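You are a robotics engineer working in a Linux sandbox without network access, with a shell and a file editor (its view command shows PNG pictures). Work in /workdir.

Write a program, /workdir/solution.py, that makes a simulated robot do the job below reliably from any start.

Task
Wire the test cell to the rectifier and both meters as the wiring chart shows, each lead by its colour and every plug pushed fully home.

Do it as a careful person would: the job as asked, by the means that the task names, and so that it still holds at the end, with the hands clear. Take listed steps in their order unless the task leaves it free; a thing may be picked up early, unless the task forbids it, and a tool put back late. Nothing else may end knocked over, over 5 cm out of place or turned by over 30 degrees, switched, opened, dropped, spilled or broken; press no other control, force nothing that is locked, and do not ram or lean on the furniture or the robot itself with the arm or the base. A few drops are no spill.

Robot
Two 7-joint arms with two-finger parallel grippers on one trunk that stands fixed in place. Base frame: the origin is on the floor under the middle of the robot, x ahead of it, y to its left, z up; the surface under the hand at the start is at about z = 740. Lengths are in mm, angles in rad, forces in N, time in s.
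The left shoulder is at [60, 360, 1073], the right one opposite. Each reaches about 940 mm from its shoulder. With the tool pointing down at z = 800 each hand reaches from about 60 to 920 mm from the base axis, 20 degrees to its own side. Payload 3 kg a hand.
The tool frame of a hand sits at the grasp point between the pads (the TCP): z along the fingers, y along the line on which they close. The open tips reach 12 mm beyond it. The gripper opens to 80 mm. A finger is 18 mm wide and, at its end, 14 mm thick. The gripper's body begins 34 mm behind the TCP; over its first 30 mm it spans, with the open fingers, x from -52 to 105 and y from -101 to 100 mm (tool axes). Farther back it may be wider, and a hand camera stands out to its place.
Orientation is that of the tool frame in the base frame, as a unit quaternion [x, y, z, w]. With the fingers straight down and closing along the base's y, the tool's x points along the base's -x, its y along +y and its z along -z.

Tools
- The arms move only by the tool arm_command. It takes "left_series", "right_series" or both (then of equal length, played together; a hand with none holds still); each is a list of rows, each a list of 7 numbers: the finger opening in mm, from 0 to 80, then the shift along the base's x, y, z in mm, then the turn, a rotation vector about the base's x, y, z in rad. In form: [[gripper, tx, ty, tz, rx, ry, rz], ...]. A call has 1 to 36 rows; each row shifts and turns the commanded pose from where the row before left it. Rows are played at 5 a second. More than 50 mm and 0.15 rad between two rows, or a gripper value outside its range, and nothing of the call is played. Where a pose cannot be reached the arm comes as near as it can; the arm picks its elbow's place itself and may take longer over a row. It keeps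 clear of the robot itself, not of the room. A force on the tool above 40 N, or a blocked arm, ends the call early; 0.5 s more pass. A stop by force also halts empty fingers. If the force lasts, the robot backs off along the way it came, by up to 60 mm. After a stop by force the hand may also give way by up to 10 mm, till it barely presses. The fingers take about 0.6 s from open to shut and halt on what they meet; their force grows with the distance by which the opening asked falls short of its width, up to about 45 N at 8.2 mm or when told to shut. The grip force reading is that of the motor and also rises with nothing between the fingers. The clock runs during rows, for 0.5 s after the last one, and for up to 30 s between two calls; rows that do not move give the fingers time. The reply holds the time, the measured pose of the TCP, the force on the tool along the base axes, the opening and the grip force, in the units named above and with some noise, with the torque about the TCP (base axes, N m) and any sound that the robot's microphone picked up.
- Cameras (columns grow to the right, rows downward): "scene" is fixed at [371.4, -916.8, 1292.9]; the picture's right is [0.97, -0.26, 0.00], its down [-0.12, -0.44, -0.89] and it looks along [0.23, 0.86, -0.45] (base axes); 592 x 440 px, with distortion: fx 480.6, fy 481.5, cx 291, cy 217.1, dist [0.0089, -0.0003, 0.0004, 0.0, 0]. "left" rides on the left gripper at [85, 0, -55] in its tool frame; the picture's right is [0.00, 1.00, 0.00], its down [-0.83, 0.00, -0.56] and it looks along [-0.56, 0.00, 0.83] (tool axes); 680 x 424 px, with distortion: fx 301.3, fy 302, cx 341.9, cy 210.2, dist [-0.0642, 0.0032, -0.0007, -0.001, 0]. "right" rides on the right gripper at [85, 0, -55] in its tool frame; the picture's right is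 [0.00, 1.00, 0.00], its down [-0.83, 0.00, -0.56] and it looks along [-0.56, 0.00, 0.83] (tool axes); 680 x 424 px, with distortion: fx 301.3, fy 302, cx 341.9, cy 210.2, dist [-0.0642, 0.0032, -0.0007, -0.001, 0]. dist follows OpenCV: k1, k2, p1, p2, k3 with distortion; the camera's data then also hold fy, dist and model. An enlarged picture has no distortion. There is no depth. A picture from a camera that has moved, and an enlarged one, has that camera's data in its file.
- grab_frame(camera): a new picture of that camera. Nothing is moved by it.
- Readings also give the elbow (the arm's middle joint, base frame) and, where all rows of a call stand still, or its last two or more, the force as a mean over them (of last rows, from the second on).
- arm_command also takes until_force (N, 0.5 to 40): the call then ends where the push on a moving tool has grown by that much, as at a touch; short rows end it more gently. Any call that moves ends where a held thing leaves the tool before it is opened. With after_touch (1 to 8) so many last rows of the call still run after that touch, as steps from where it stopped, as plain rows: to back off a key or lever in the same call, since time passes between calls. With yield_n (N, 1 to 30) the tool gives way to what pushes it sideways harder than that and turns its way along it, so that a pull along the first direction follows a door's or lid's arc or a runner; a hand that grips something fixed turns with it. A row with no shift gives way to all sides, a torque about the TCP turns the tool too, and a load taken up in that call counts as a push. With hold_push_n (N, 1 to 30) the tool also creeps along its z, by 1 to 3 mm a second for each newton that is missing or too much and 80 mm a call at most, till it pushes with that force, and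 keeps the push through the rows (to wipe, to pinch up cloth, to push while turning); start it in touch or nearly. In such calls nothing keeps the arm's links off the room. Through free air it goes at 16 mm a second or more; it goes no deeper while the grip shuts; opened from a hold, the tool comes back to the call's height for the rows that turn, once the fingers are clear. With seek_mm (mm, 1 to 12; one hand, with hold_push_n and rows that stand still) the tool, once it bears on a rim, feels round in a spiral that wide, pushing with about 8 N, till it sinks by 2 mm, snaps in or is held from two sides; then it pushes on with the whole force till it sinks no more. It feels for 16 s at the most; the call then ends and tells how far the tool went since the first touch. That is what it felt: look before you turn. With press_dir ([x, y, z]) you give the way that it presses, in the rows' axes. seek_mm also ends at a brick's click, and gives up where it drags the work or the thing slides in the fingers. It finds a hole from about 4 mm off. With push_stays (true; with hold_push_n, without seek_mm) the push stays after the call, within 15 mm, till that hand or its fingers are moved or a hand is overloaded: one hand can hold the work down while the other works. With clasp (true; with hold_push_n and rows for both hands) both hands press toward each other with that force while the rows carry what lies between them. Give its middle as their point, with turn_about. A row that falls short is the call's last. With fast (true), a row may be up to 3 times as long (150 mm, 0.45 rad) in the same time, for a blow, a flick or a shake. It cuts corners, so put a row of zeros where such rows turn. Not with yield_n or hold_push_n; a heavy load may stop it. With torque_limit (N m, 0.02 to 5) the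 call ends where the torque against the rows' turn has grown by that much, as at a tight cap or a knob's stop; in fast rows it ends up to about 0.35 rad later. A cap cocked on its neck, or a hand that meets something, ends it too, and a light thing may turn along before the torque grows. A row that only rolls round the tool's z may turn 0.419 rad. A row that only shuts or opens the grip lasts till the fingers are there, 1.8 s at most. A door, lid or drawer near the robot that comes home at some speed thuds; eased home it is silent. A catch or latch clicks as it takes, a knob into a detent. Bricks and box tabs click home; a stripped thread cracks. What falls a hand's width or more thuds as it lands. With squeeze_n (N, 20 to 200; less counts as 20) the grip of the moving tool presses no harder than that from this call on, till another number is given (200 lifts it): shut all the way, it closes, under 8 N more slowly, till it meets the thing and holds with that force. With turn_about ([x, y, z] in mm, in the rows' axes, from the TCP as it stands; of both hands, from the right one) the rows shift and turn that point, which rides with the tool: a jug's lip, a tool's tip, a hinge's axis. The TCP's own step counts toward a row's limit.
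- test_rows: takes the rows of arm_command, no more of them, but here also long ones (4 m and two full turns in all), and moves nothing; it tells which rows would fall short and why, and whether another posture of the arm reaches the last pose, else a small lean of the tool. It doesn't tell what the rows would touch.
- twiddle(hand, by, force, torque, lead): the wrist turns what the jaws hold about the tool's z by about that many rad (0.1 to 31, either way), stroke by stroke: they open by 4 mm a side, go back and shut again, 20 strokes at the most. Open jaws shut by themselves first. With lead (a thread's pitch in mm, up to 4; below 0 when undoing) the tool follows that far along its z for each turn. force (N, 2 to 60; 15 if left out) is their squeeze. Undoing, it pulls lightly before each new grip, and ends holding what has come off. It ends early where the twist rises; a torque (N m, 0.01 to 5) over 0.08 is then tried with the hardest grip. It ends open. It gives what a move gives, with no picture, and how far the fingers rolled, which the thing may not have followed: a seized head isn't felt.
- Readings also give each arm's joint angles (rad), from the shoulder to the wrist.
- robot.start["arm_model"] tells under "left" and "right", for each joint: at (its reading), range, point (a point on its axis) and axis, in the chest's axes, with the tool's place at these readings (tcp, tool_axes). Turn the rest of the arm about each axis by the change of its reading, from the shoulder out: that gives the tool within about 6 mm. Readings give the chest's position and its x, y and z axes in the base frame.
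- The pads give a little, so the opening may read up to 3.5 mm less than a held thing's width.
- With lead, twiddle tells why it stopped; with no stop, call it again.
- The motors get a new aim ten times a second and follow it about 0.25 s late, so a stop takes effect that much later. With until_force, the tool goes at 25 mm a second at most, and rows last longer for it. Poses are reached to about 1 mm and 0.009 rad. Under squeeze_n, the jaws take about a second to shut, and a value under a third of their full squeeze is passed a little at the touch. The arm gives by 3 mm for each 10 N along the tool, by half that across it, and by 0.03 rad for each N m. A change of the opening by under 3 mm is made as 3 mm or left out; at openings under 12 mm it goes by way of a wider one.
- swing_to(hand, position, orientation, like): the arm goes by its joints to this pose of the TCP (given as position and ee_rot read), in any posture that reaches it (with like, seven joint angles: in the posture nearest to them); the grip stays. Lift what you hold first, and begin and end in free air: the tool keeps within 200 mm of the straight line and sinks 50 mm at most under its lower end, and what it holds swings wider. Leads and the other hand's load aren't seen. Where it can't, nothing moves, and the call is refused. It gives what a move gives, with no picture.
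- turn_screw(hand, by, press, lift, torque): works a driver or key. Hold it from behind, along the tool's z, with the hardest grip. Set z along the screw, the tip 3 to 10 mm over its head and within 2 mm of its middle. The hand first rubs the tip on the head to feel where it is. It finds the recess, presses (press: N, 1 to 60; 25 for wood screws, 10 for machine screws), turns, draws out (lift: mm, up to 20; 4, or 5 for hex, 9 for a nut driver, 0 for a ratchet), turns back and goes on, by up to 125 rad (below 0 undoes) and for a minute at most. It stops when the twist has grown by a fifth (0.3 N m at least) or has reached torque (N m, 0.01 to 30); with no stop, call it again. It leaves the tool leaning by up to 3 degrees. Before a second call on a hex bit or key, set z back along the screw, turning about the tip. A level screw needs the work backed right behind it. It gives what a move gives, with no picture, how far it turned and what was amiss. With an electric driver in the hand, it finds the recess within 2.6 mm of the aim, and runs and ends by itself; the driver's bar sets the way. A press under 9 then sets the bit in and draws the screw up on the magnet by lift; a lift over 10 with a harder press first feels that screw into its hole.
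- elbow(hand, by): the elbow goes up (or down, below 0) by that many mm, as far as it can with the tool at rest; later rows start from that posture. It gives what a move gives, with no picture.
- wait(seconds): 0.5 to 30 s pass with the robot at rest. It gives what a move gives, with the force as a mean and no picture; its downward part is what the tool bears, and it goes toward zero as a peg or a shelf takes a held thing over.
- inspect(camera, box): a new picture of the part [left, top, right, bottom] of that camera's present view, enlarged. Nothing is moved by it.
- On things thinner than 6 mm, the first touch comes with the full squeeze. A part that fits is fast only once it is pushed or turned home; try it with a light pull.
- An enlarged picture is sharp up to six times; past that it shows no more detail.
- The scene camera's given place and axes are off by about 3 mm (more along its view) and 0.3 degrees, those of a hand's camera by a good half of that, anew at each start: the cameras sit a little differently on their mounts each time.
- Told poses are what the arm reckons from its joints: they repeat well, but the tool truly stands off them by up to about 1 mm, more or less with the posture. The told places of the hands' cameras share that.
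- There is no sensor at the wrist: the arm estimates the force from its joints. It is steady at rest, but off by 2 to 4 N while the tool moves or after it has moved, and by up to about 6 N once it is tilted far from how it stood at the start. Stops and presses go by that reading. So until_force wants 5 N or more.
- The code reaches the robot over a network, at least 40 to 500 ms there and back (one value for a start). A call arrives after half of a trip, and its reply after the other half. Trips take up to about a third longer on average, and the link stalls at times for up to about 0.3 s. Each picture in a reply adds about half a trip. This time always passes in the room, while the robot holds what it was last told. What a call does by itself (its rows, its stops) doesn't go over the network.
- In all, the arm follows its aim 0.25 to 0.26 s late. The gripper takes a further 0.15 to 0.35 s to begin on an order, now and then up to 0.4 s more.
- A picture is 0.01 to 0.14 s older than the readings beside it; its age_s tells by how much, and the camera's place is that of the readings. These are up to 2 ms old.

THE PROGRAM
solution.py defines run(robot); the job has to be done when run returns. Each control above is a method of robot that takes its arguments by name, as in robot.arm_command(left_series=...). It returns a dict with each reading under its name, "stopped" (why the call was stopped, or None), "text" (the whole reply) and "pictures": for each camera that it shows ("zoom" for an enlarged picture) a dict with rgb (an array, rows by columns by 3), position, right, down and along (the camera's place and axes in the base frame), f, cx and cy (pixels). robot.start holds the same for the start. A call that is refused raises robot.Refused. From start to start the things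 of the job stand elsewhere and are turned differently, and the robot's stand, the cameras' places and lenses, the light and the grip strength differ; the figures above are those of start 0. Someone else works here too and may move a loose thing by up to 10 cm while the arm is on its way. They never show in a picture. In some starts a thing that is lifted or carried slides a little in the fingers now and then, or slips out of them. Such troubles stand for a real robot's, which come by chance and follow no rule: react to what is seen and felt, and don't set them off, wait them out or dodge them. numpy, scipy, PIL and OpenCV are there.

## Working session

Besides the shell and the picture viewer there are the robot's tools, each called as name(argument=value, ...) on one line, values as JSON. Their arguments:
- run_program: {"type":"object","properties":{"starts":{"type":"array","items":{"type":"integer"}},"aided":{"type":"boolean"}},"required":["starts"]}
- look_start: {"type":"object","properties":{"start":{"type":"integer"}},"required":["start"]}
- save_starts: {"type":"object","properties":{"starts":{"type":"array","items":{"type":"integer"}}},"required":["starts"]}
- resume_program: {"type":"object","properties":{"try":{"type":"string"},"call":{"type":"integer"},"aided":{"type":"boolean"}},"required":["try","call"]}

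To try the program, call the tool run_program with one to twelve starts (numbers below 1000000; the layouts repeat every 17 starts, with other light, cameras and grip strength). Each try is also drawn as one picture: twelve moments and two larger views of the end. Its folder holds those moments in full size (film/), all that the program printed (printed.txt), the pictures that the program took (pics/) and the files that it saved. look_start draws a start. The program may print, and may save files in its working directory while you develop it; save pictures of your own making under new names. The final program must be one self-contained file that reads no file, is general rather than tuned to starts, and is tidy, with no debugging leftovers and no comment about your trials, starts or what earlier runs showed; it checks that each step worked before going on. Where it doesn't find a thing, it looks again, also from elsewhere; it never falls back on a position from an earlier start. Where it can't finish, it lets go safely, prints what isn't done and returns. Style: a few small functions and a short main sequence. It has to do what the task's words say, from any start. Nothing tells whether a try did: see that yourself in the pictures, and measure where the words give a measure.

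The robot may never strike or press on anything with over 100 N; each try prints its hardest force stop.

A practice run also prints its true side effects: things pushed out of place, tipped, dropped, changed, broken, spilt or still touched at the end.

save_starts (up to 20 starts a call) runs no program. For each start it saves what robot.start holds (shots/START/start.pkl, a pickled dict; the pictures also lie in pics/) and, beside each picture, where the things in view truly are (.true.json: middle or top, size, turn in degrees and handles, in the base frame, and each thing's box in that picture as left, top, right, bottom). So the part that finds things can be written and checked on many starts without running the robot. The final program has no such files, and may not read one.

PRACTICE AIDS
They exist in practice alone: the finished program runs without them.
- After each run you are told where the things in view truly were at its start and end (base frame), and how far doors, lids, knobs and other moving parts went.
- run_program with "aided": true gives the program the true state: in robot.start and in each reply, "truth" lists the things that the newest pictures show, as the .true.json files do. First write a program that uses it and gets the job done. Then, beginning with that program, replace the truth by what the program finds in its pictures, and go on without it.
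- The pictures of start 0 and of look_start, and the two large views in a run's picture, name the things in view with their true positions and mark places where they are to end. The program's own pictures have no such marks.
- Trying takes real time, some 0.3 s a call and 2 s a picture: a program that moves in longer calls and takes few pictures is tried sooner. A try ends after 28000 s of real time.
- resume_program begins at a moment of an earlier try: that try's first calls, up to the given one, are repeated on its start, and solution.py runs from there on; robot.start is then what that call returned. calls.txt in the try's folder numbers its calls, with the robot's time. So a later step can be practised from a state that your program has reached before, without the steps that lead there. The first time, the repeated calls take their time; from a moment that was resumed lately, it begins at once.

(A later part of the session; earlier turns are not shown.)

View /workdir/view/scene_0.png

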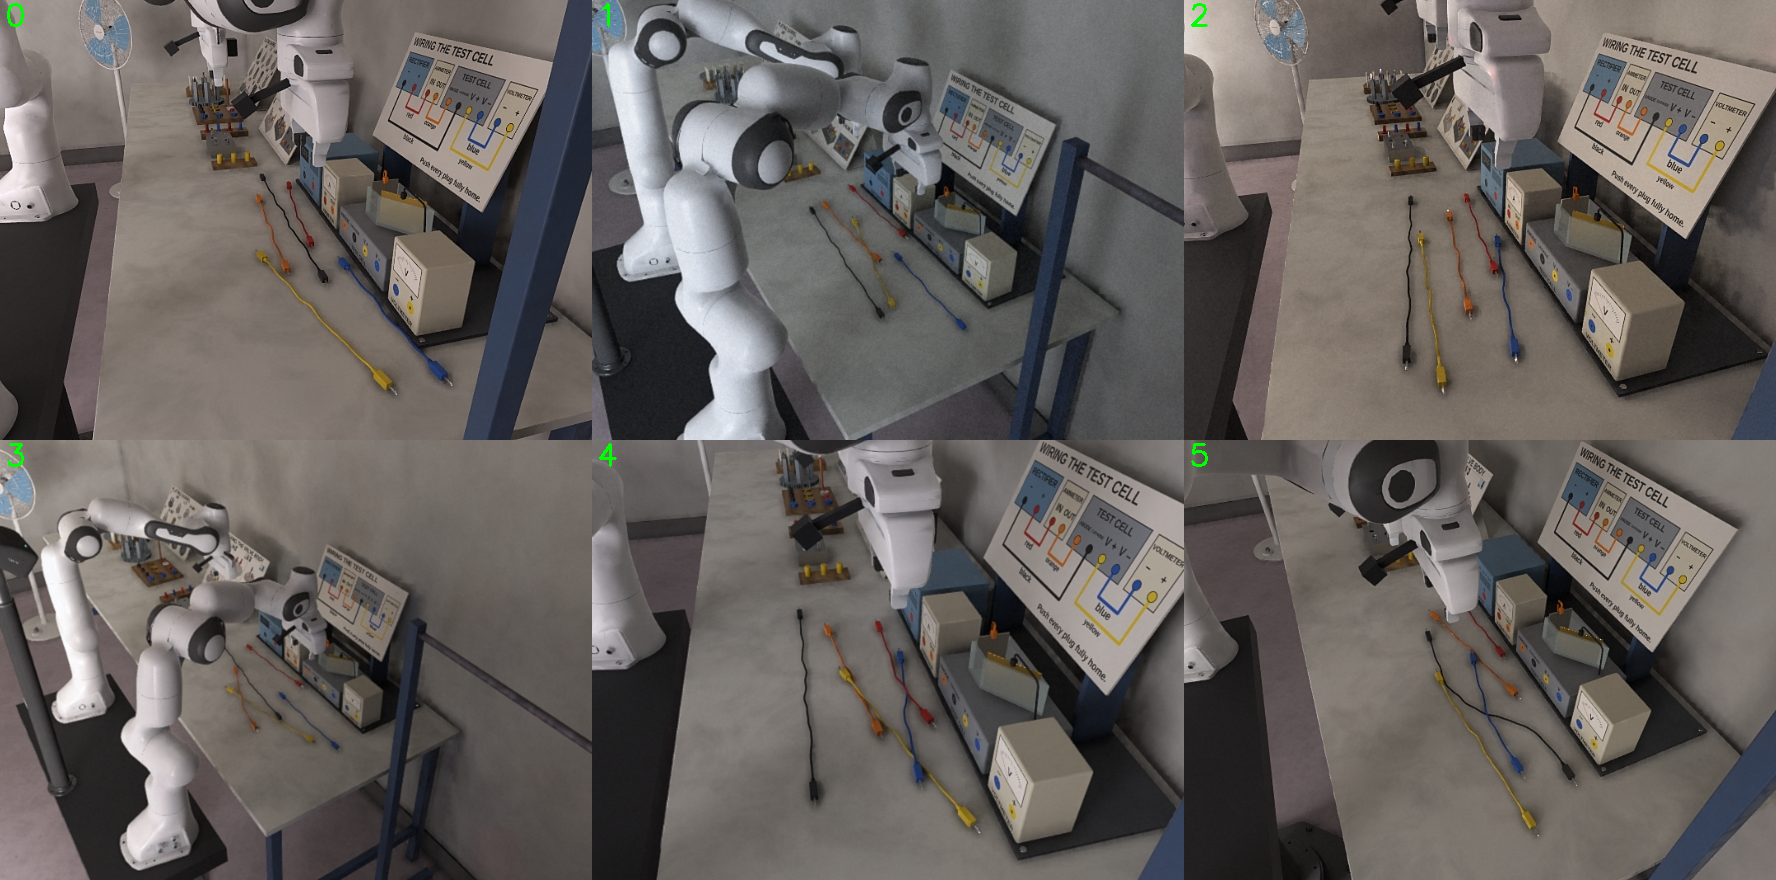

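View /workdir/view/scene_1.png

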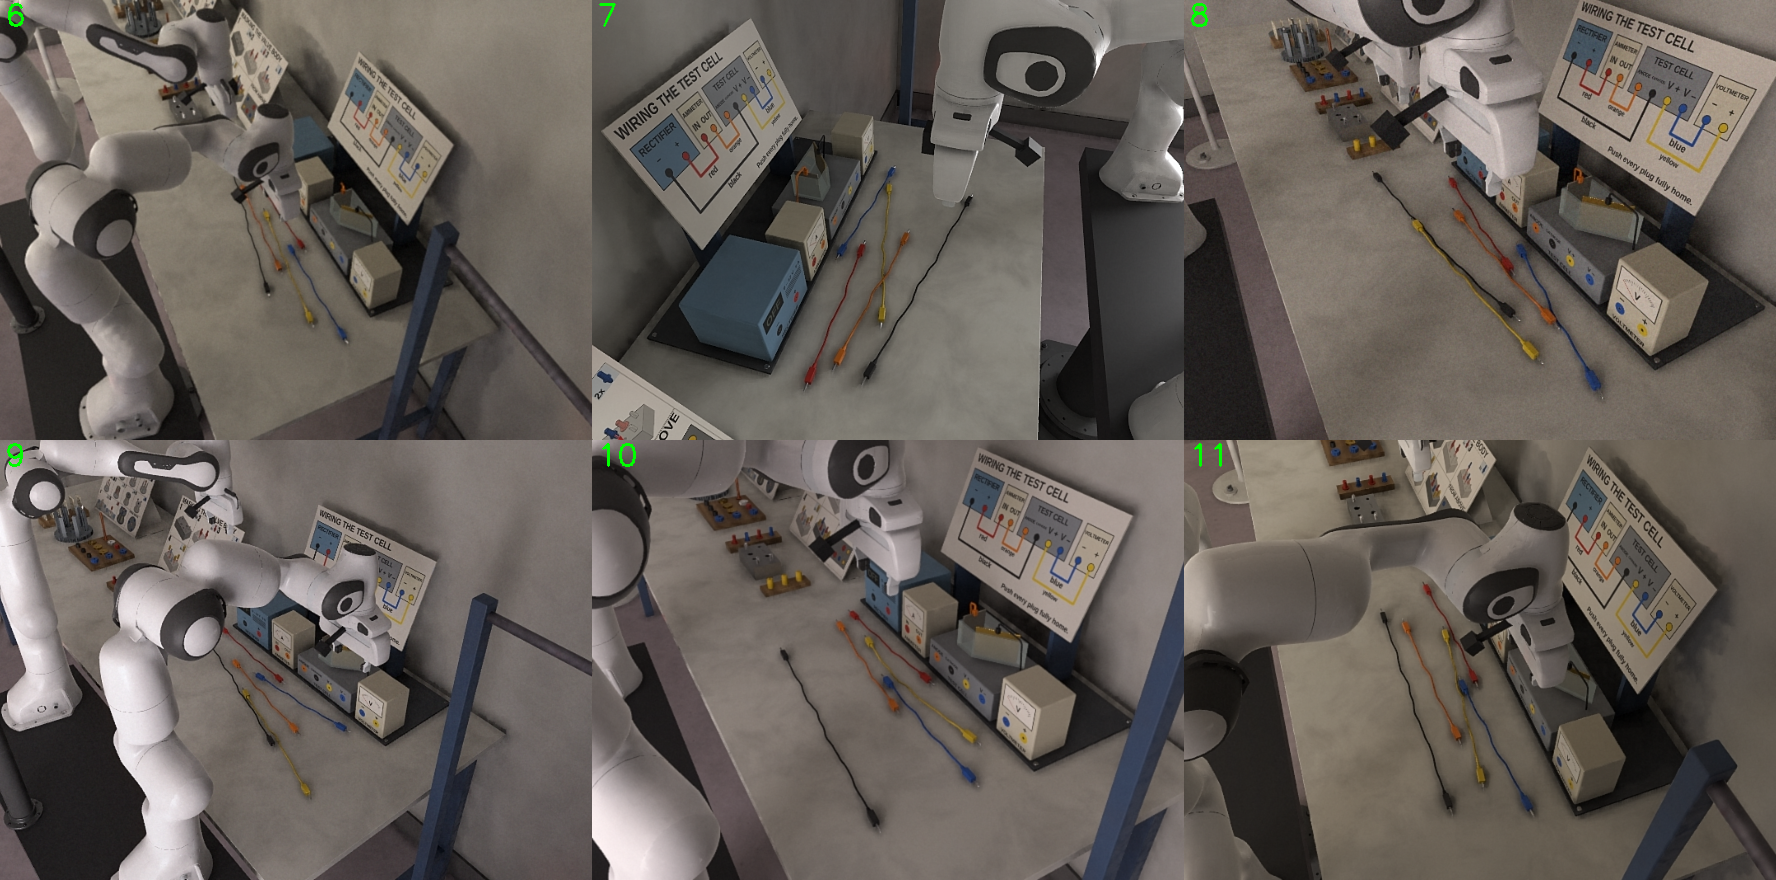

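View /workdir/view/scene_2.png

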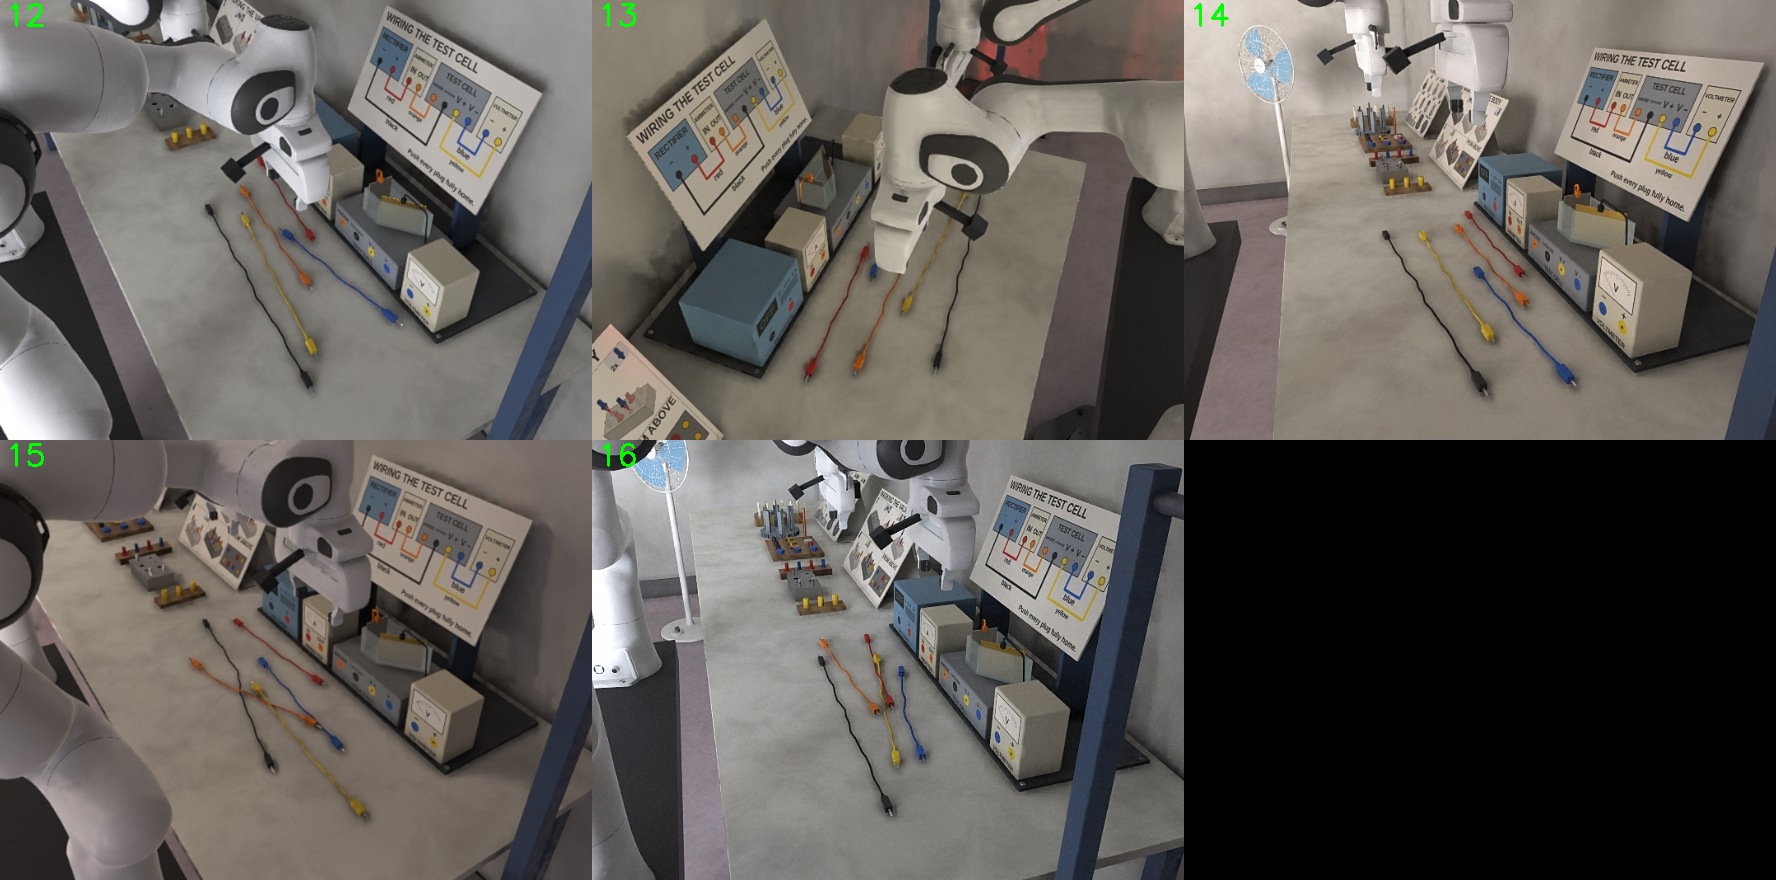

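View /workdir/view/right_0.png

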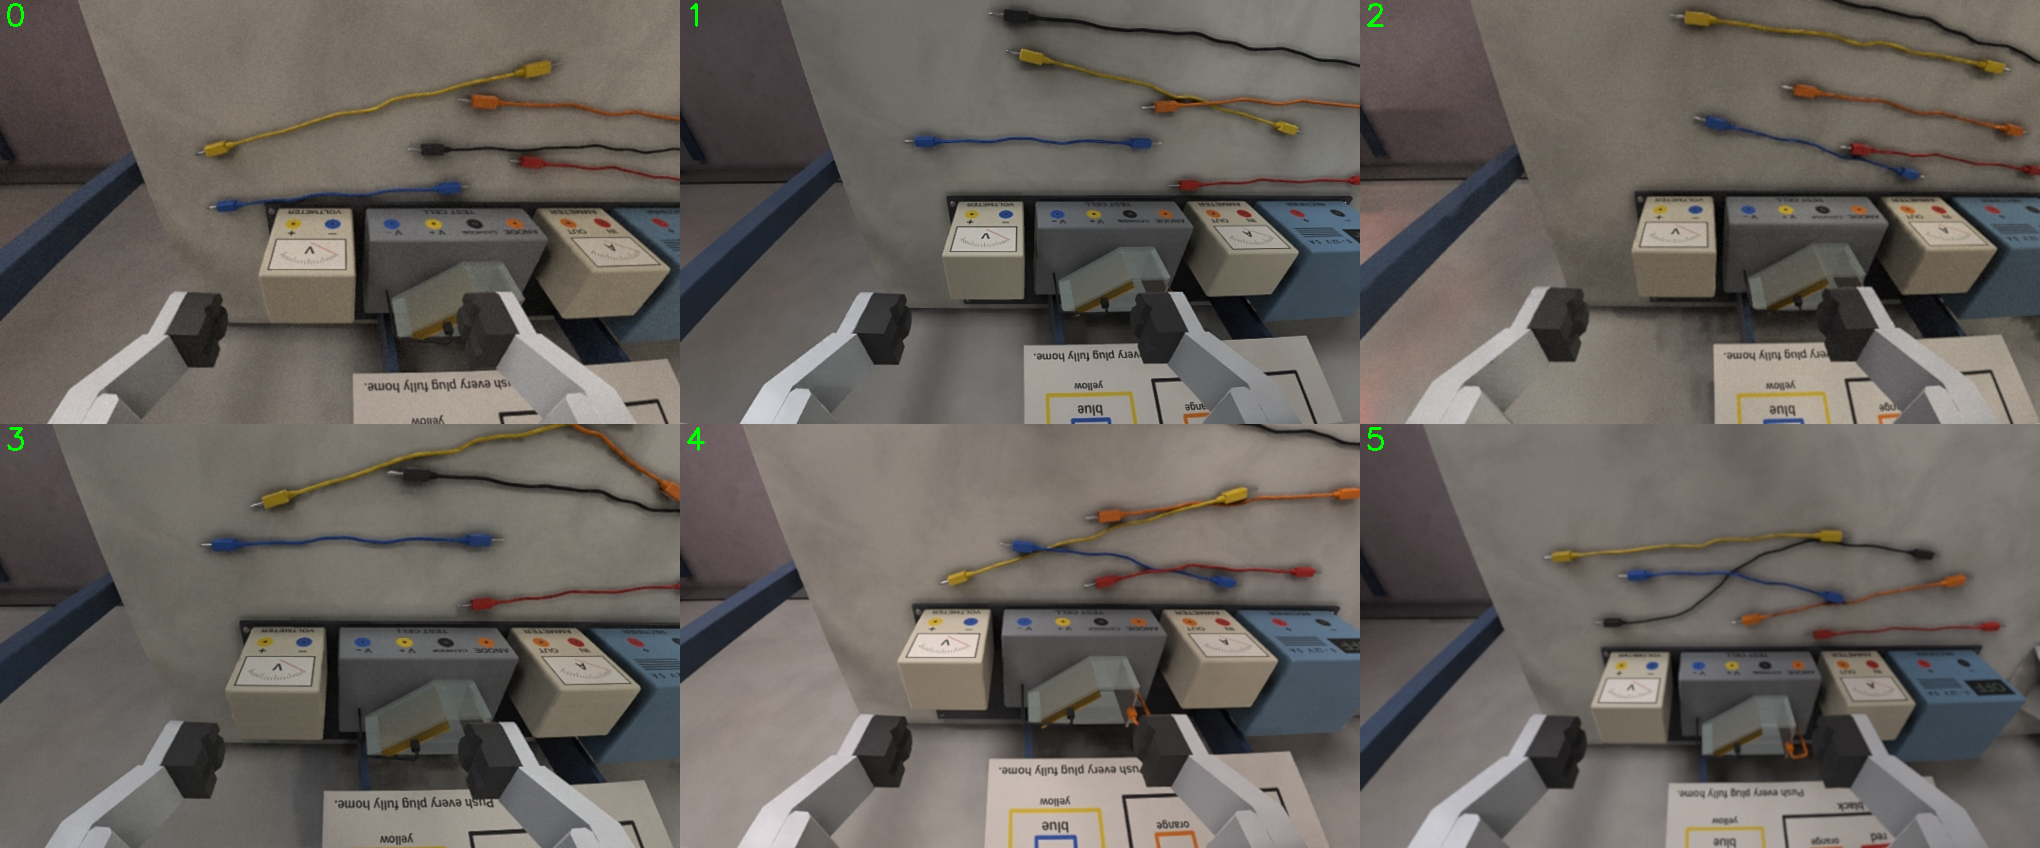

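View /workdir/view/left_1.png

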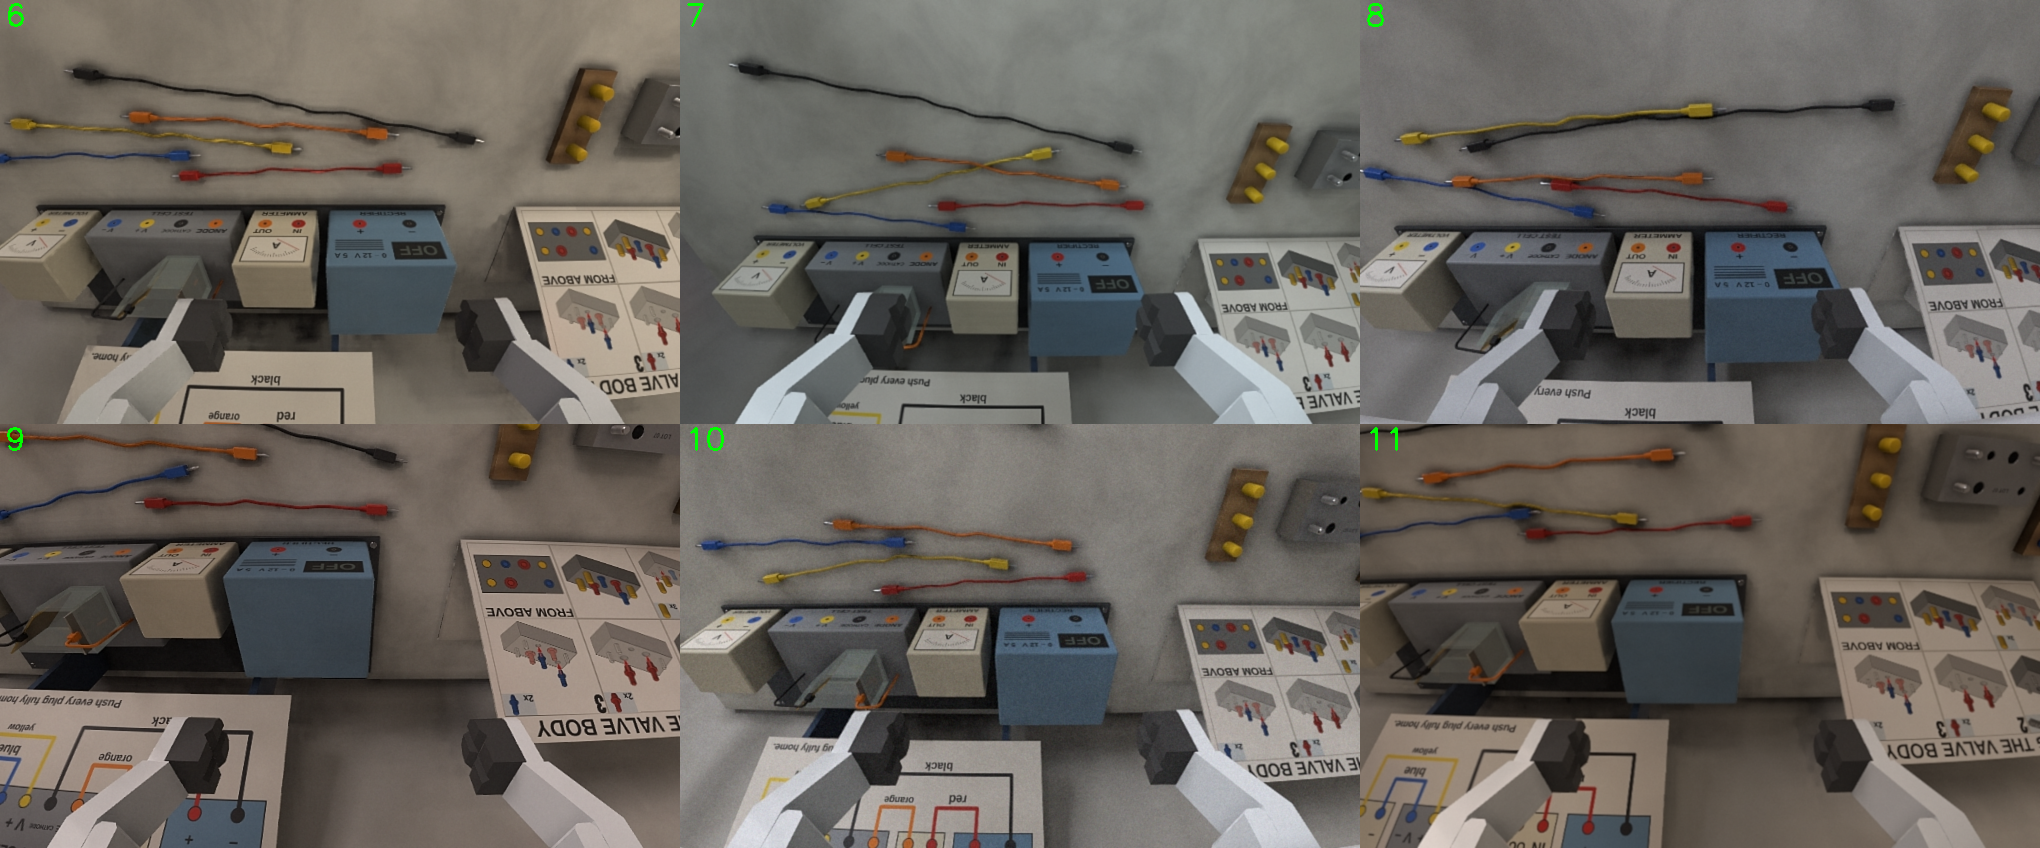

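```bash
cd /workdir; python3 -c "
import pickle, json, numpy as np
np.set_printoptions(precision=3,suppress=True,linewidth=200)
for i in range(17):
    d=pickle.load(open(f'shots/{i}/start.pkl','rb'))
    print('==',i,d['left_position'],d['left_ee_rot'],d['right_position'],d['right_ee_rot'],d['chest position'], d['chest axes'][0], d['arm_model']['left']['point'][0])
    for c in ['left','right']:
        p=d['pictures'][c]; print('   ',c,p['rgb'].shape,p['f'],p['cx'],p['cy'],p['dist'],p['position']-np.array(d[c+'_position']),p['along'])
    th={}
    for c in ['scene','left','right']:
        for t in json.load(open(f'shots/{i}/pics/000_{c}.true.json'))['things']:
            th[(t['name'],tuple(t['centre']))]=t
    print('    ',' '.join(f'{k[0][:3]}{[int(x) for x in k[1]]}' for k in sorted(th) if 'plug' in k[0] and k[0].split()[0] in ('red','black','orange','yellow','blue')))
    print('    ',set(k[0] for k in th if 'plug' not in k[0] and 'lead' not in k[0]))
"
```

```text
== 0 [505.0, 235.1, 1075.9] [0.001, 1.0, 0.001, 0.0] [575.7, -270.5, 1065.3] [0.001, 1.0, 0.0, 0.0] [0.0, 0.1, 1073.0] [1.0, -0.0002, 0.0] [60.0, 360.0, 0.0]
    left (424, 680, 3) 301.3 341.9 210.2 [-0.064  0.003 -0.001 -0.001  0.   ] [-85.7  -0.3  56.5] [ 0.563  0.    -0.826]
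    right (424, 680, 3) 301.3 341.9 210.2 [-0.064  0.003 -0.001 -0.001  0.   ] [-84.8  -1.2  55. ] [ 0.562 -0.    -0.827]
     bla[644, 399, 746] bla[650, -155, 746] blu[707, -113, 746] blu[739, -445, 746] ora[586, -101, 746] ora[602, 253, 746] red[667, -13, 746] red[705, 319, 746] yel[546, -39, 746] yel[649, -440, 746]
     {'masking cap'}
== 1 [611.0, 278.5, 1072.0] [0.0, 1.0, 0.0, 0.0] [556.8, -160.0, 1120.4] [0.001, 1.0, 0.0, 0.0] [-0.0, 0.1, 1073.0] [1.0, -0.0002, 0.0] [60.0, 360.0, 0.0]
    left (424, 680, 3) 301.3 341.9 210.2 [-0.064  0.003 -0.001 -0.001  0.   ] [-85.2   0.3  55.9] [ 0.562  0.    -0.827]
    right (424, 680, 3) 301.3 341.9 210.2 [-0.064  0.003 -0.001 -0.001  0.   ] [-86.3  -0.1  55.2] [ 0.562 -0.    -0.827]
     bla[474, -169, 746] bla[519, 383, 746] blu[636, -307, 746] blu[639, 27, 746] ora[572, 397, 746] ora[583, 43, 747] red[699, 449, 746] red[711, 116, 746] yel[520, -149, 746] yel[611, 255, 746]
     set()
== 2 [608.8, 227.0, 1161.1] [0.0, 1.0, 0.001, 0.0] [563.6, -273.1, 1116.0] [0.0, 1.0, 0.0, 0.0] [0.1, 0.0, 1072.9] [1.0, 0.0, 0.0] [60.0, 360.0, 0.0]
    left (424, 680, 3) 301.3 341.9 210.2 [-0.064  0.003 -0.001 -0.001  0.   ] [-85.3  -0.4  56.3] [ 0.561  0.    -0.828]
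    right (424, 680, 3) 301.3 341.9 210.2 [-0.064  0.003 -0.001 -0.001  0.   ] [-84.2  -0.4  54.8] [ 0.563 -0.    -0.827]
     bla[446, -222, 746] bla[541, 324, 746] blu[619, -258, 746] blu[699, 66, 746] ora[574, -138, 746] ora[621, 213, 746] red[658, -37, 746] red[689, 296, 746] yel[490, -283, 746] yel[533, 129, 746]
     set()
== 3 [606.6, 335.0, 1110.7] [0.0, 1.0, 0.0, 0.0] [631.6, -180.5, 1076.0] [0.0, 1.0, 0.0, 0.0] [-0.1, 0.0, 1073.0] [1.0, -0.0002, 0.0] [60.0, 360.0, 0.0]
    left (424, 680, 3) 301.3 341.9 210.2 [-0.064  0.003 -0.001 -0.001  0.   ] [-85.4   0.3  56.2] [ 0.562  0.001 -0.827]
    right (424, 680, 3) 301.3 341.9 210.2 [-0.064  0.003 -0.001 -0.001  0.   ] [-86.   -0.7  54.8] [ 0.562 -0.    -0.827]
     bla[586, -101, 746] bla[635, 451, 746] blu[660, -2, 746] blu[668, -336, 746] ora[486, -99, 746] ora[590, 237, 746] red[716, 349, 746] red[753, 17, 746] yel[512, 137, 746] yel[615, -264, 746]
     {'masking cap'}
== 4 [571.5, 235.3, 1092.8] [0.001, 1.0, 0.0, 0.0] [537.4, -156.9, 1118.7] [0.001, 1.0, 0.0, -0.001] [0.0, -0.2, 1073.1] [1.0, -0.0002, 0.0] [60.0, 360.0, 0.0]
    left (424, 680, 3) 301.3 341.9 210.2 [-0.064  0.003 -0.001 -0.001  0.   ] [-84.5   0.3  56.2] [ 0.562 -0.001 -0.827]
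    right (424, 680, 3) 301.3 341.9 210.2 [-0.064  0.003 -0.001 -0.001  0.   ] [-85.9   1.2  54.7] [ 0.561 -0.001 -0.828]
     bla[415, -155, 746] bla[444, 398, 746] blu[589, -159, 746] blu[643, 170, 746] ora[502, 311, 746] ora[546, -41, 746] red[622, 300, 746] red[645, -31, 747] yel[513, 137, 746] yel[640, -257, 746]
     set()
== 5 [539.6, 215.5, 1065.6] [0.0, 1.0, 0.0, 0.0] [533.7, -146.4, 1135.2] [0.0, 1.0, 0.0, 0.0] [-0.2, -0.0, 1073.0] [1.0, -0.0002, 0.0] [60.0, 360.0, 0.0]
    left (424, 680, 3) 301.3 341.9 210.2 [-0.064  0.003 -0.001 -0.001  0.   ] [-84.4   0.1  56.3] [ 0.561  0.002 -0.828]
    right (424, 680, 3) 301.3 341.9 210.2 [-0.064  0.003 -0.001 -0.001  0.   ] [-85.2   0.8  54.8] [ 0.562  0.002 -0.827]
     bla[604, 205, 746] bla[728, -307, 746] blu[641, -252, 746] blu[680, 78, 746] ora[647, 280, 746] ora[724, -66, 746] red[739, 399, 746] red[755, 66, 746] yel[578, 49, 746] yel[609, -364, 746]
     set()
== 6 [488.6, 177.5, 1121.3] [0.0, 1.0, 0.0, 0.0] [498.2, -177.9, 1073.5] [0.0, 1.0, 0.0, 0.0] [-0.0, -0.2, 1073.1] [1.0, -0.0002, 0.0] [60.0, 360.0, 0.0]
    left (424, 680, 3) 301.3 341.9 210.2 [-0.064  0.003 -0.001 -0.001  0.   ] [-85.   -0.9  56.5] [ 0.562 -0.002 -0.827]
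    right (424, 680, 3) 301.3 341.9 210.2 [-0.064  0.003 -0.001 -0.001  0.   ] [-84.2  -0.1  54.6] [ 0.562 -0.002 -0.827]
     bla[465, -180, 746] bla[564, 365, 746] blu[589, -406, 746] blu[590, -72, 746] ora[529, -121, 746] ora[557, 232, 746] red[614, 259, 746] red[626, -74, 746] yel[532, -322, 746] yel[579, 90, 746]
     set()
== 7 [509.2, 241.0, 1126.4] [0.0, 1.0, 0.0, 0.0] [515.7, -162.9, 1099.4] [0.0, 1.0, 0.0, 0.0] [0.0, 0.0, 1073.0] [1.0, 0.0, 0.0] [60.0, 360.0, 0.0]
    left (424, 680, 3) 301.3 341.9 210.2 [-0.064  0.003 -0.001 -0.001  0.   ] [-85.   -0.7  56.1] [ 0.562 -0.    -0.827]
    right (424, 680, 3) 301.3 341.9 210.2 [-0.064  0.003 -0.001 -0.001  0.   ] [-84.2   0.2  54.6] [ 0.563 -0.001 -0.827]
     bla[483, -140, 746] bla[604, 401, 746] blu[718, -203, 746] blu[758, 129, 746] ora[618, 41, 746] ora[669, 391, 746] red[709, 442, 746] red[712, 108, 746] yel[614, 276, 746] yel[706, -127, 746]
     set()
== 8 [524.0, 150.3, 1075.0] [0.0, 1.0, 0.0, 0.0] [473.4, -240.0, 1134.5] [0.0, 1.0, 0.0, -0.001] [-0.1, -0.1, 1073.2] [1.0, -0.0002, 0.0] [60.0, 360.0, 0.0]
    left (424, 680, 3) 301.3 341.9 210.2 [-0.064  0.003 -0.001 -0.001  0.   ] [-84.7  -0.6  56.1] [ 0.562  0.001 -0.827]
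    right (424, 680, 3) 301.3 341.9 210.2 [-0.064  0.003 -0.001 -0.001  0.   ] [-84.1   0.4  55. ] [ 0.561  0.    -0.828]
     bla[538, 386, 746] bla[591, -165, 746] blu[630, -357, 746] blu[704, -31, 746] ora[645, 140, 746] ora[647, -214, 746] red[655, -62, 746] red[695, 270, 746] yel[547, 153, 746] yel[577, -260, 746]
     set()
== 9 [630.4, 298.8, 1157.7] [0.0, 1.0, 0.0, 0.0] [578.7, -332.8, 1067.5] [0.0, 1.0, 0.0, 0.0] [0.1, 0.1, 1072.9] [1.0, -0.0002, 0.0] [60.0, 360.0, 0.0]
    left (424, 680, 3) 301.3 341.9 210.2 [-0.064  0.003 -0.001 -0.001  0.   ] [-84.5  -0.3  56.2] [ 0.562 -0.    -0.827]
    right (424, 680, 3) 301.3 341.9 210.2 [-0.064  0.003 -0.001 -0.001  0.   ] [-84.5   0.8  54.7] [ 0.562  0.    -0.827]
     bla[449, -182, 746] bla[576, 357, 746] blu[591, 69, 746] blu[639, -262, 746] ora[531, -182, 746] ora[571, 170, 746] red[632, 17, 746] red[645, 351, 746] yel[414, -373, 746] yel[511, 29, 746]
     set()
== 10 [557.6, 243.8, 1169.4] [0.0, 1.0, 0.0, 0.0] [496.6, -145.4, 1146.3] [0.0, 1.0, 0.0, 0.0] [-0.2, 0.1, 1072.9] [1.0, -0.0002, 0.0] [60.0, 360.0, 0.0]
    left (424, 680, 3) 301.3 341.9 210.2 [-0.064  0.003 -0.001 -0.001  0.   ] [-85.8  -0.5  55.3] [ 0.562  0.    -0.827]
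    right (424, 680, 3) 301.3 341.9 210.2 [-0.064  0.003 -0.001 -0.001  0.   ] [-84.3  -0.1  54.8] [ 0.562  0.    -0.827]
     bla[408, -289, 746] bla[452, 263, 746] blu[617, -288, 746] blu[622, 46, 746] ora[592, -40, 746] ora[629, 312, 746] red[683, 342, 746] red[706, 8, 746] yel[660, 210, 746] yel[682, -201, 746]
     set()
== 11 [565.2, 278.3, 1170.9] [0.0, 1.0, 0.0, 0.0] [607.2, -243.7, 1109.1] [0.0, 1.0, 0.0, 0.0] [-0.1, 0.0, 1073.2] [1.0, -0.0002, 0.0] [60.0, 360.0, 0.0]
    left (424, 680, 3) 301.3 341.9 210.2 [-0.064  0.003 -0.001 -0.001  0.   ] [-85.6   0.   56.1] [ 0.561 -0.001 -0.828]
    right (424, 680, 3) 301.3 341.9 210.2 [-0.064  0.003 -0.001 -0.001  0.   ] [-85.2  -0.9  54.8] [ 0.561 -0.001 -0.828]
     bla[453, -274, 746] bla[459, 280, 746] blu[579, 1, 746] blu[603, -332, 746] ora[504, 227, 746] ora[522, -127, 746] red[594, 343, 746] red[611, 10, 746] yel[536, -243, 746] yel[590, 167, 746]
     set()
== 12 [496.8, 205.4, 1105.9] [0.0, 1.0, 0.0, -0.001] [502.7, -195.2, 1094.7] [0.0, 1.0, 0.0, 0.0] [0.2, -0.2, 1073.0] [1.0, -0.0002, 0.0] [60.0, 360.0, 0.0]
    left (424, 680, 3) 301.3 341.9 210.2 [-0.064  0.003 -0.001 -0.001  0.   ] [-85.2   0.6  56.2] [ 0.562 -0.001 -0.827]
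    right (424, 680, 3) 301.3 341.9 210.2 [-0.064  0.003 -0.001 -0.001  0.   ] [-86.2  -0.1  54.9] [ 0.563 -0.    -0.827]
     bla[467, -339, 746] bla[503, 214, 746] blu[629, 38, 746] blu[696, -289, 746] ora[593, -116, 746] ora[612, 238, 746] red[675, 4, 746] red[708, 336, 746] yel[514, -276, 746] yel[566, 134, 746]
     set()
== 13 [525.6, 292.3, 1113.5] [0.001, 1.0, 0.0, 0.0] [609.7, -225.8, 1070.0] [0.0, 1.0, 0.0, 0.0] [0.1, 0.1, 1073.0] [1.0, -0.0002, 0.0] [60.0, 360.0, 0.0]
    left (424, 680, 3) 301.3 341.9 210.2 [-0.064  0.003 -0.001 -0.001  0.   ] [-85.5  -0.4  56. ] [ 0.563 -0.002 -0.826]
    right (424, 680, 3) 301.3 341.9 210.2 [-0.064  0.003 -0.001 -0.001  0.   ] [-84.2  -1.   54.6] [ 0.563 -0.001 -0.826]
     bla[476, 247, 746] bla[527, -305, 746] blu[681, 76, 746] blu[742, -252, 746] ora[619, 308, 746] ora[632, -46, 746] red[702, 355, 746] red[723, 21, 746] yel[560, -275, 746] yel[580, 139, 746]
     set()
== 14 [513.8, 280.8, 1087.7] [0.0, 1.0, 0.0, 0.0] [583.1, -158.7, 1110.0] [0.0, 1.0, 0.0, 0.0] [-0.0, 0.1, 1073.1] [1.0, -0.0002, 0.0] [60.0, 360.0, 0.0]
    left (424, 680, 3) 301.3 341.9 210.2 [-0.064  0.003 -0.001 -0.001  0.   ] [-85.5  -0.5  56.5] [ 0.562  0.001 -0.827]
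    right (424, 680, 3) 301.3 341.9 210.2 [-0.064  0.003 -0.001 -0.001  0.   ] [-84.4  -1.   54.6] [ 0.563  0.    -0.827]
     bla[513, 264, 746] bla[560, -288, 746] blu[664, 20, 746] blu[684, -313, 746] ora[690, 246, 746] ora[707, -108, 746] red[742, 324, 746] red[745, -10, 746] yel[597, 230, 746] yel[612, -184, 746]
     {'masking cap'}
== 15 [521.8, 195.9, 1097.6] [0.0, 1.0, 0.0, 0.0] [456.7, -258.6, 1139.4] [0.0, 1.0, 0.0, 0.0] [0.1, 0.1, 1073.0] [1.0, -0.0002, 0.0] [60.0, 360.0, 0.0]
    left (424, 680, 3) 301.3 341.9 210.2 [-0.064  0.003 -0.001 -0.001  0.   ] [-84.6  -0.5  56. ] [ 0.562 -0.002 -0.827]
    right (424, 680, 3) 301.3 341.9 210.2 [-0.064  0.003 -0.001 -0.001  0.   ] [-84.1   0.8  54.7] [ 0.562 -0.003 -0.827]
     bla[410, -175, 746] bla[531, 364, 746] blu[556, -205, 746] blu[571, 129, 746] ora[429, 209, 746] ora[548, -122, 746] red[605, 322, 746] red[643, -10, 746] yel[489, -366, 746] yel[507, 48, 747]
     set()
== 16 [573.1, 296.9, 1083.4] [0.001, 1.0, 0.001, -0.001] [621.4, -185.1, 1108.1] [0.0, 1.0, 0.0, 0.001] [0.1, -0.1, 1072.9] [1.0, -0.0002, 0.0] [60.0, 360.0, 0.0]
    left (424, 680, 3) 301.3 341.9 210.2 [-0.064  0.003 -0.001 -0.001  0.   ] [-85.4  -0.2  56.4] [ 0.56   0.001 -0.828]
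    right (424, 680, 3) 301.3 341.9 210.2 [-0.064  0.003 -0.001 -0.001  0.   ] [-85.4  -1.2  54.7] [ 0.563  0.001 -0.826]
     bla[501, -305, 746] bla[508, 249, 746] blu[608, -186, 746] blu[680, 139, 746] ora[534, 345, 746] ora[570, -7, 746] red[610, 9, 746] red[653, 340, 746] yel[557, -189, 746] yel[642, 216, 749]
     {'masking cap'}
```

```bash
cd /workdir; cat > solution.py <<'EOF'
import numpy as np, pickle, time
from scipy.spatial.transform import Rotation as Rot

def run(robot):
    out=[]
    def keep(r):
        out.append(r); return r
    r=keep(robot.inspect(camera="right", box=[180,110,300,185]))
    print(r['text']); print({k:v for k,v in r['pictures']['zoom'].items() if k!='rgb'}, r['pictures']['zoom']['rgb'].shape, list(r))
    keep(robot.inspect(camera="right", box=[250,190,560,330]))
    keep(robot.inspect(camera="right", box=[400,60,580,200]))
    keep(robot.inspect(camera="scene", box=[360,20,560,220]))
    keep(robot.inspect(camera="scene", box=[220,0,370,170]))
    r=keep(robot.inspect(camera="right", box=[0,0,680,424]))
    print({k:v for k,v in r['pictures']['zoom'].items() if k!='rgb'}, r['pictures']['zoom']['rgb'].shape)
    r=keep(robot.arm_command(right_series=[[80,0,25,-25,0,-0.05,0]]*7))
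    print(r['text'], list(r['pictures']))
    keep(robot.inspect(camera="right", box=[170,100,510,312]))
    r=robot.test_rows(right_series=[[80,0,0,0,0,0,1.5]]*2)
    print(r)
    r=keep(robot.wait(seconds=0.5)); print(r['text'])
    pickle.dump(out,open('out.pkl','wb'))
EOF
```

```text
(no output)
```

run_program(starts=[0], aided=true)

```text
start 0: the program ran to its end; ended at 7 s after 10 calls; force stops 0; side effects: none; picture: runs/002_start0/film.png
truly, at the start (base frame, mm): black lead middle [646.0, 122.0, 743.0]; black plug middle [644.0, 399.0, 746.0], turned 93.0 degrees; black plug middle [650.0, -155.0, 746.0], turned 91.0 degrees; yellow lead middle [598.0, -240.0, 743.0]; yellow plug middle [546.0, -39.0, 746.0], turned 105.0 degrees; yellow plug middle [649.0, -440.0, 746.0], turned 172.0 degrees; orange lead middle [594.0, 76.0, 743.0]; orange plug middle [602.0, 253.0, 746.0], turned 18.0 degrees; orange plug middle [586.0, -101.0, 746.0], turned 156.0 degrees; blue lead middle [723.0, -279.0, 743.0]; blue plug middle [707.0, -113.0, 746.0], turned 115.0 degrees; blue plug middle [739.0, -445.0, 746.0], turned 67.0 degrees; red lead middle [682.0, 153.0, 743.0]; red plug middle [705.0, 319.0, 746.0], turned 79.0 degrees; red plug middle [667.0, -13.0, 746.0], turned 118.0 degrees; masking cap middle [536.0, 530.0, 768.0], turned -90.0 degrees
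truly, at the end (base frame, mm): black lead middle [646.0, 122.0, 743.0]; black plug middle [644.0, 399.0, 746.0], turned 93.0 degrees; black plug middle [650.0, -155.0, 746.0], turned 91.0 degrees; yellow lead middle [598.0, -240.0, 743.0]; yellow plug middle [546.0, -39.0, 746.0], turned 105.0 degrees; yellow plug middle [649.0, -440.0, 746.0], turned 172.0 degrees; orange lead middle [594.0, 76.0, 743.0]; orange plug middle [602.0, 253.0, 746.0], turned 18.0 degrees; orange plug middle [586.0, -101.0, 746.0], turned 156.0 degrees; blue lead middle [723.0, -279.0, 743.0]; blue plug middle [707.0, -113.0, 746.0], turned 115.0 degrees; blue plug middle [739.0, -445.0, 746.0], turned 67.0 degrees; red lead middle [682.0, 153.0, 743.0]; red plug middle [705.0, 319.0, 746.0], turned 79.0 degrees; red plug middle [667.0, -13.0, 746.0], turned 118.0 degrees; masking cap middle [536.0, 530.0, 768.0], turned -90.0 degrees
], 'yaw': 105.0, 'tilt': 90, 'foot_top_z': [740.0, 753.0]}, {'name': 'yellow plug', 'centre': [649.0, -440.0, 746.0], 'size': [13.0, 13.0, 58.0], 'yaw': 172.0, 'tilt': 90, 'foot_top_z': [740.0, 753.0]}, {'name': 'orange lead', 'centre': [594.0, 76.0, 743.0], 'corners': [[601.0, 226.0, 746.0], [601.0, 226.0, 746.0], [587.0, -74.0, 746.0], [587.0, -74.0, 746.0]], 'top_z': 747.0}, {'name': 'orange plug', 'centre': [602.0, 253.0, 746.0], 'size': [13.0, 13.0, 58.0], 'yaw': 18.0, 'tilt': 90, 'foot_top_z': [740.0, 753.0]}, {'name': 'orange plug', 'centre': [586.0, -101.0, 746.0], 'size': [13.0, 13.0, 58.0], 'yaw': 156.0, 'tilt': 90, 'foot_top_z': [740.0, 753.0]}, {'name': 'blue lead', 'centre': [723.0, -279.0, 743.0], 'corners': [[736.0, -418.0, 747.0], [710.0, -140.0, 746.0], [710.0, -140.0, 746.0], [736.0, -418.0, 747.0]], 'top_z': 747.0}, {'name': 'blue plug',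 'centre': [707.0, -113.0, 746.0], 'size': [13.0, 13.0, 58.0], 'yaw': 115.0, 'tilt': 90, 'foot_top_z': [740.0, 753.0]}, {'name': 'blue plug', 'centre': [739.0, -445.0, 746.0], 'size': [13.0, 13.0, 58.0], 'yaw': 67.0, 'tilt': 90, 'foot_top_z': [740.0, 753.0]}, {'name': 'red lead', 'centre': [682.0, 153.0, 743.0], 'corners': [[700.0, 292.0, 746.0], [700.0, 292.0, 746.0], [669.0, 14.0, 746.0], [669.0, 14.0, 746.0]], 'top_z': 747.0}, {'name': 'red plug', 'centre': [705.0, 319.0, 746.0], 'size': [13.0, 13.0, 58.0], 'yaw': 79.0, 'tilt': 90, 'foot_top_z': [740.0, 753.0]}, {'name': 'red plug', 'centre': [667.0, -13.0, 746.0], 'size': [13.0, 13.0, 58.0], 'yaw': 118.0, 'tilt': 90, 'foot_top_z': [740.0, 753.0]}, {'name': 'masking cap', 'centre': [536.0, 530.0, 768.0], 'size': [17.0, 17.0, 28.0], 'yaw': -90.0, 'tilt': 0, 'foot_top_z': [754.0, 782.0]}], 'pictures': {}}
time: 6.9
left_position: [505.0, 235.2, 1075.9]
left_ee_rot: [0.001, 1.0, 0.001, 0.0]
left_force: [1.3, 0.0, -0.8]
left_mean force: [1.39, 0.0, -0.83]
left_moment: [-0.1, 0.17, -0.01]
left_opening: 80.1
left_gripper_force: 0.1
left_joint angles: [0.133, -0.262, 0.134, 2.342, 0.038, 1.058, 0.241]
left_elbow: [56.0, 349.1, 1399.0]
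right_position: [575.5, -95.3, 890.2]
right_ee_rot: [0.0, 0.985, 0.0, 0.172]
right_force: [-0.4, -0.6, 0.0]
right_mean force: [-0.4, -0.54, 0.04]
right_moment: [0.11, -0.08, -0.07]
right_opening: 80.1
right_gripper_force: 0.0
right_joint angles: [0.379, 0.297, 0.068, 2.29, -0.611, 0.291, 1.005]
right_elbow: [216.9, -291.9, 1351.0]
chest position: [0.0, 0.1, 1073.0]
chest axes: [[1.0, 0.0, 0.0], [0.0, 1.0, 0.0], [0.0, 0.0, 1.0]]
```

```bash
cd /workdir; ls -R runs/002_start0; cat runs/002_start0/calls.txt; cut -c1-400 runs/002_start0/printed.txt | head -80
```

```text
runs/002_start0:
calls.txt
film
film.png
out.pkl
pics
printed.txt
solution.py

runs/002_start0/film:
00_0s.png
01_0s.png
02_0s.png
03_5s.png
04_5s.png
05_5s.png
06_5s.png
07_5s.png
08_5s.png
09_7s.png
10_7s.png
11_7s.png

runs/002_start0/pics:
000_left.json
000_left.png
000_right.json
000_right.png
000_scene.json
000_scene.png
001_zoom.json
001_zoom.png
002_zoom.json
002_zoom.png
003_zoom.json
003_zoom.png
004_zoom.json
004_zoom.png
005_zoom.json
005_zoom.png
006_zoom.json
006_zoom.png
008_zoom.json
008_zoom.png
1 0.2 s inspect
2 0.7 s inspect
3 1.1 s inspect
4 1.6 s inspect
5 2.1 s inspect
6 2.5 s inspect
7 4.9 s arm_command
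8 5.2 s inspect
9 5.6 s test_rows
10 6.9 s wait
5.48 times; it has an f, cx and cy of its own
{'position': array([ 490.9, -271.6, 1120.2]), 'right': array([0.0029, 1.    , 0.0015]), 'down': array([ 0.8272, -0.0032,  0.5619]), 'along': array([ 5.619e-01, -4.000e-04, -8.272e-01]), 'f': 1652.0, 'cx': 909.6, 'cy': 561.5, 'age_s': 0.046} (423, 680, 3) ['stopped', 'text', '5.48 times; it has an f, cx and cy of its own', 'truth', 'pictures']
{'position': array([ 491. , -271.6, 1120.3]), 'right': array([0.0028, 1.    , 0.0017]), 'down': array([ 0.8269, -0.0032,  0.5623]), 'along': array([ 5.623e-01, -2.000e-04, -8.269e-01]), 'f': 260.4, 'cx': 340.0, 'cy': 208.7, 'age_s': 0.024} (423, 680, 3)
time: 4.9
left_position: [504.8, 234.9, 1076.0]
left_ee_rot: [0.001, 1.0, 0.001, 0.001]
left_force: [0.2, 0.2, -0.1]
left_moment: [-0.08, 0.07, 0.0]
left_opening: 80.1
left_gripper_force: 0.0
left_joint angles: [0.133, -0.262, 0.134, 2.342, 0.038, 1.058, 0.241]
left_elbow: [56.0, 349.1, 1399.0]
right_position: [575.6, -95.4, 890.8]
right_ee_rot: [0.001, 0.985, -0.001, 0.173]
right_force: [-0.4, -0.9, 0.4]
right_moment: [0.2, 0.01, -0.1]
right_opening: 80.1
right_gripper_force: 0.1
right_joint angles: [0.38, 0.295, 0.066, 2.288, -0.613, 0.295, 1.009]
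right_elbow: [216.0, -292.1, 1351.0]
right joints allow a turn about the tool's z of: [2.269, -5.061]
chest position: [-0.2, -0.1, 1073.0]
chest axes: [[1.0, 0.0, 0.0002], [0.0, 1.0, 0.0002], [-0.0002, -0.0002, 1.0]] []
{'stopped': None, 'text': 'every row is in reach', 'every row is in reach': '', 'truth': [{'name': 'black lead', 'centre': [646.0, 122.0, 743.0], 'corners': [[649.0, -128.0, 746.0], [644.0, 372.0, 746.0], [644.0, 372.0, 746.0], [649.0, -128.0, 746.0]], 'top_z': 747.0}, {'name': 'black plug', 'centre': [644.0, 399.0, 746.0], 'size': [13.0, 13.0, 58.0], 'yaw': 93.0, 'tilt': 90, 'foot_top_z': [740.0,
time: 6.9
left_position: [505.0, 235.2, 1075.9]
left_ee_rot: [0.001, 1.0, 0.001, 0.0]
left_force: [1.3, 0.0, -0.8]
left_mean force: [1.39, 0.0, -0.83]
left_moment: [-0.1, 0.17, -0.01]
left_opening: 80.1
left_gripper_force: 0.1
left_joint angles: [0.133, -0.262, 0.134, 2.342, 0.038, 1.058, 0.241]
left_elbow: [56.0, 349.1, 1399.0]
right_position: [575.5, -95.3, 890.2]
right_ee_rot: [0.0, 0.985, 0.0, 0.172]
right_force: [-0.4, -0.6, 0.0]
right_mean force: [-0.4, -0.54, 0.04]
right_moment: [0.11, -0.08, -0.07]
right_opening: 80.1
right_gripper_force: 0.0
right_joint angles: [0.379, 0.297, 0.068, 2.29, -0.611, 0.291, 1.005]
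right_elbow: [216.9, -291.9, 1351.0]
chest position: [0.0, 0.1, 1073.0]
chest axes: [[1.0, 0.0, 0.0], [0.0, 1.0, 0.0], [0.0, 0.0, 1.0]]
```

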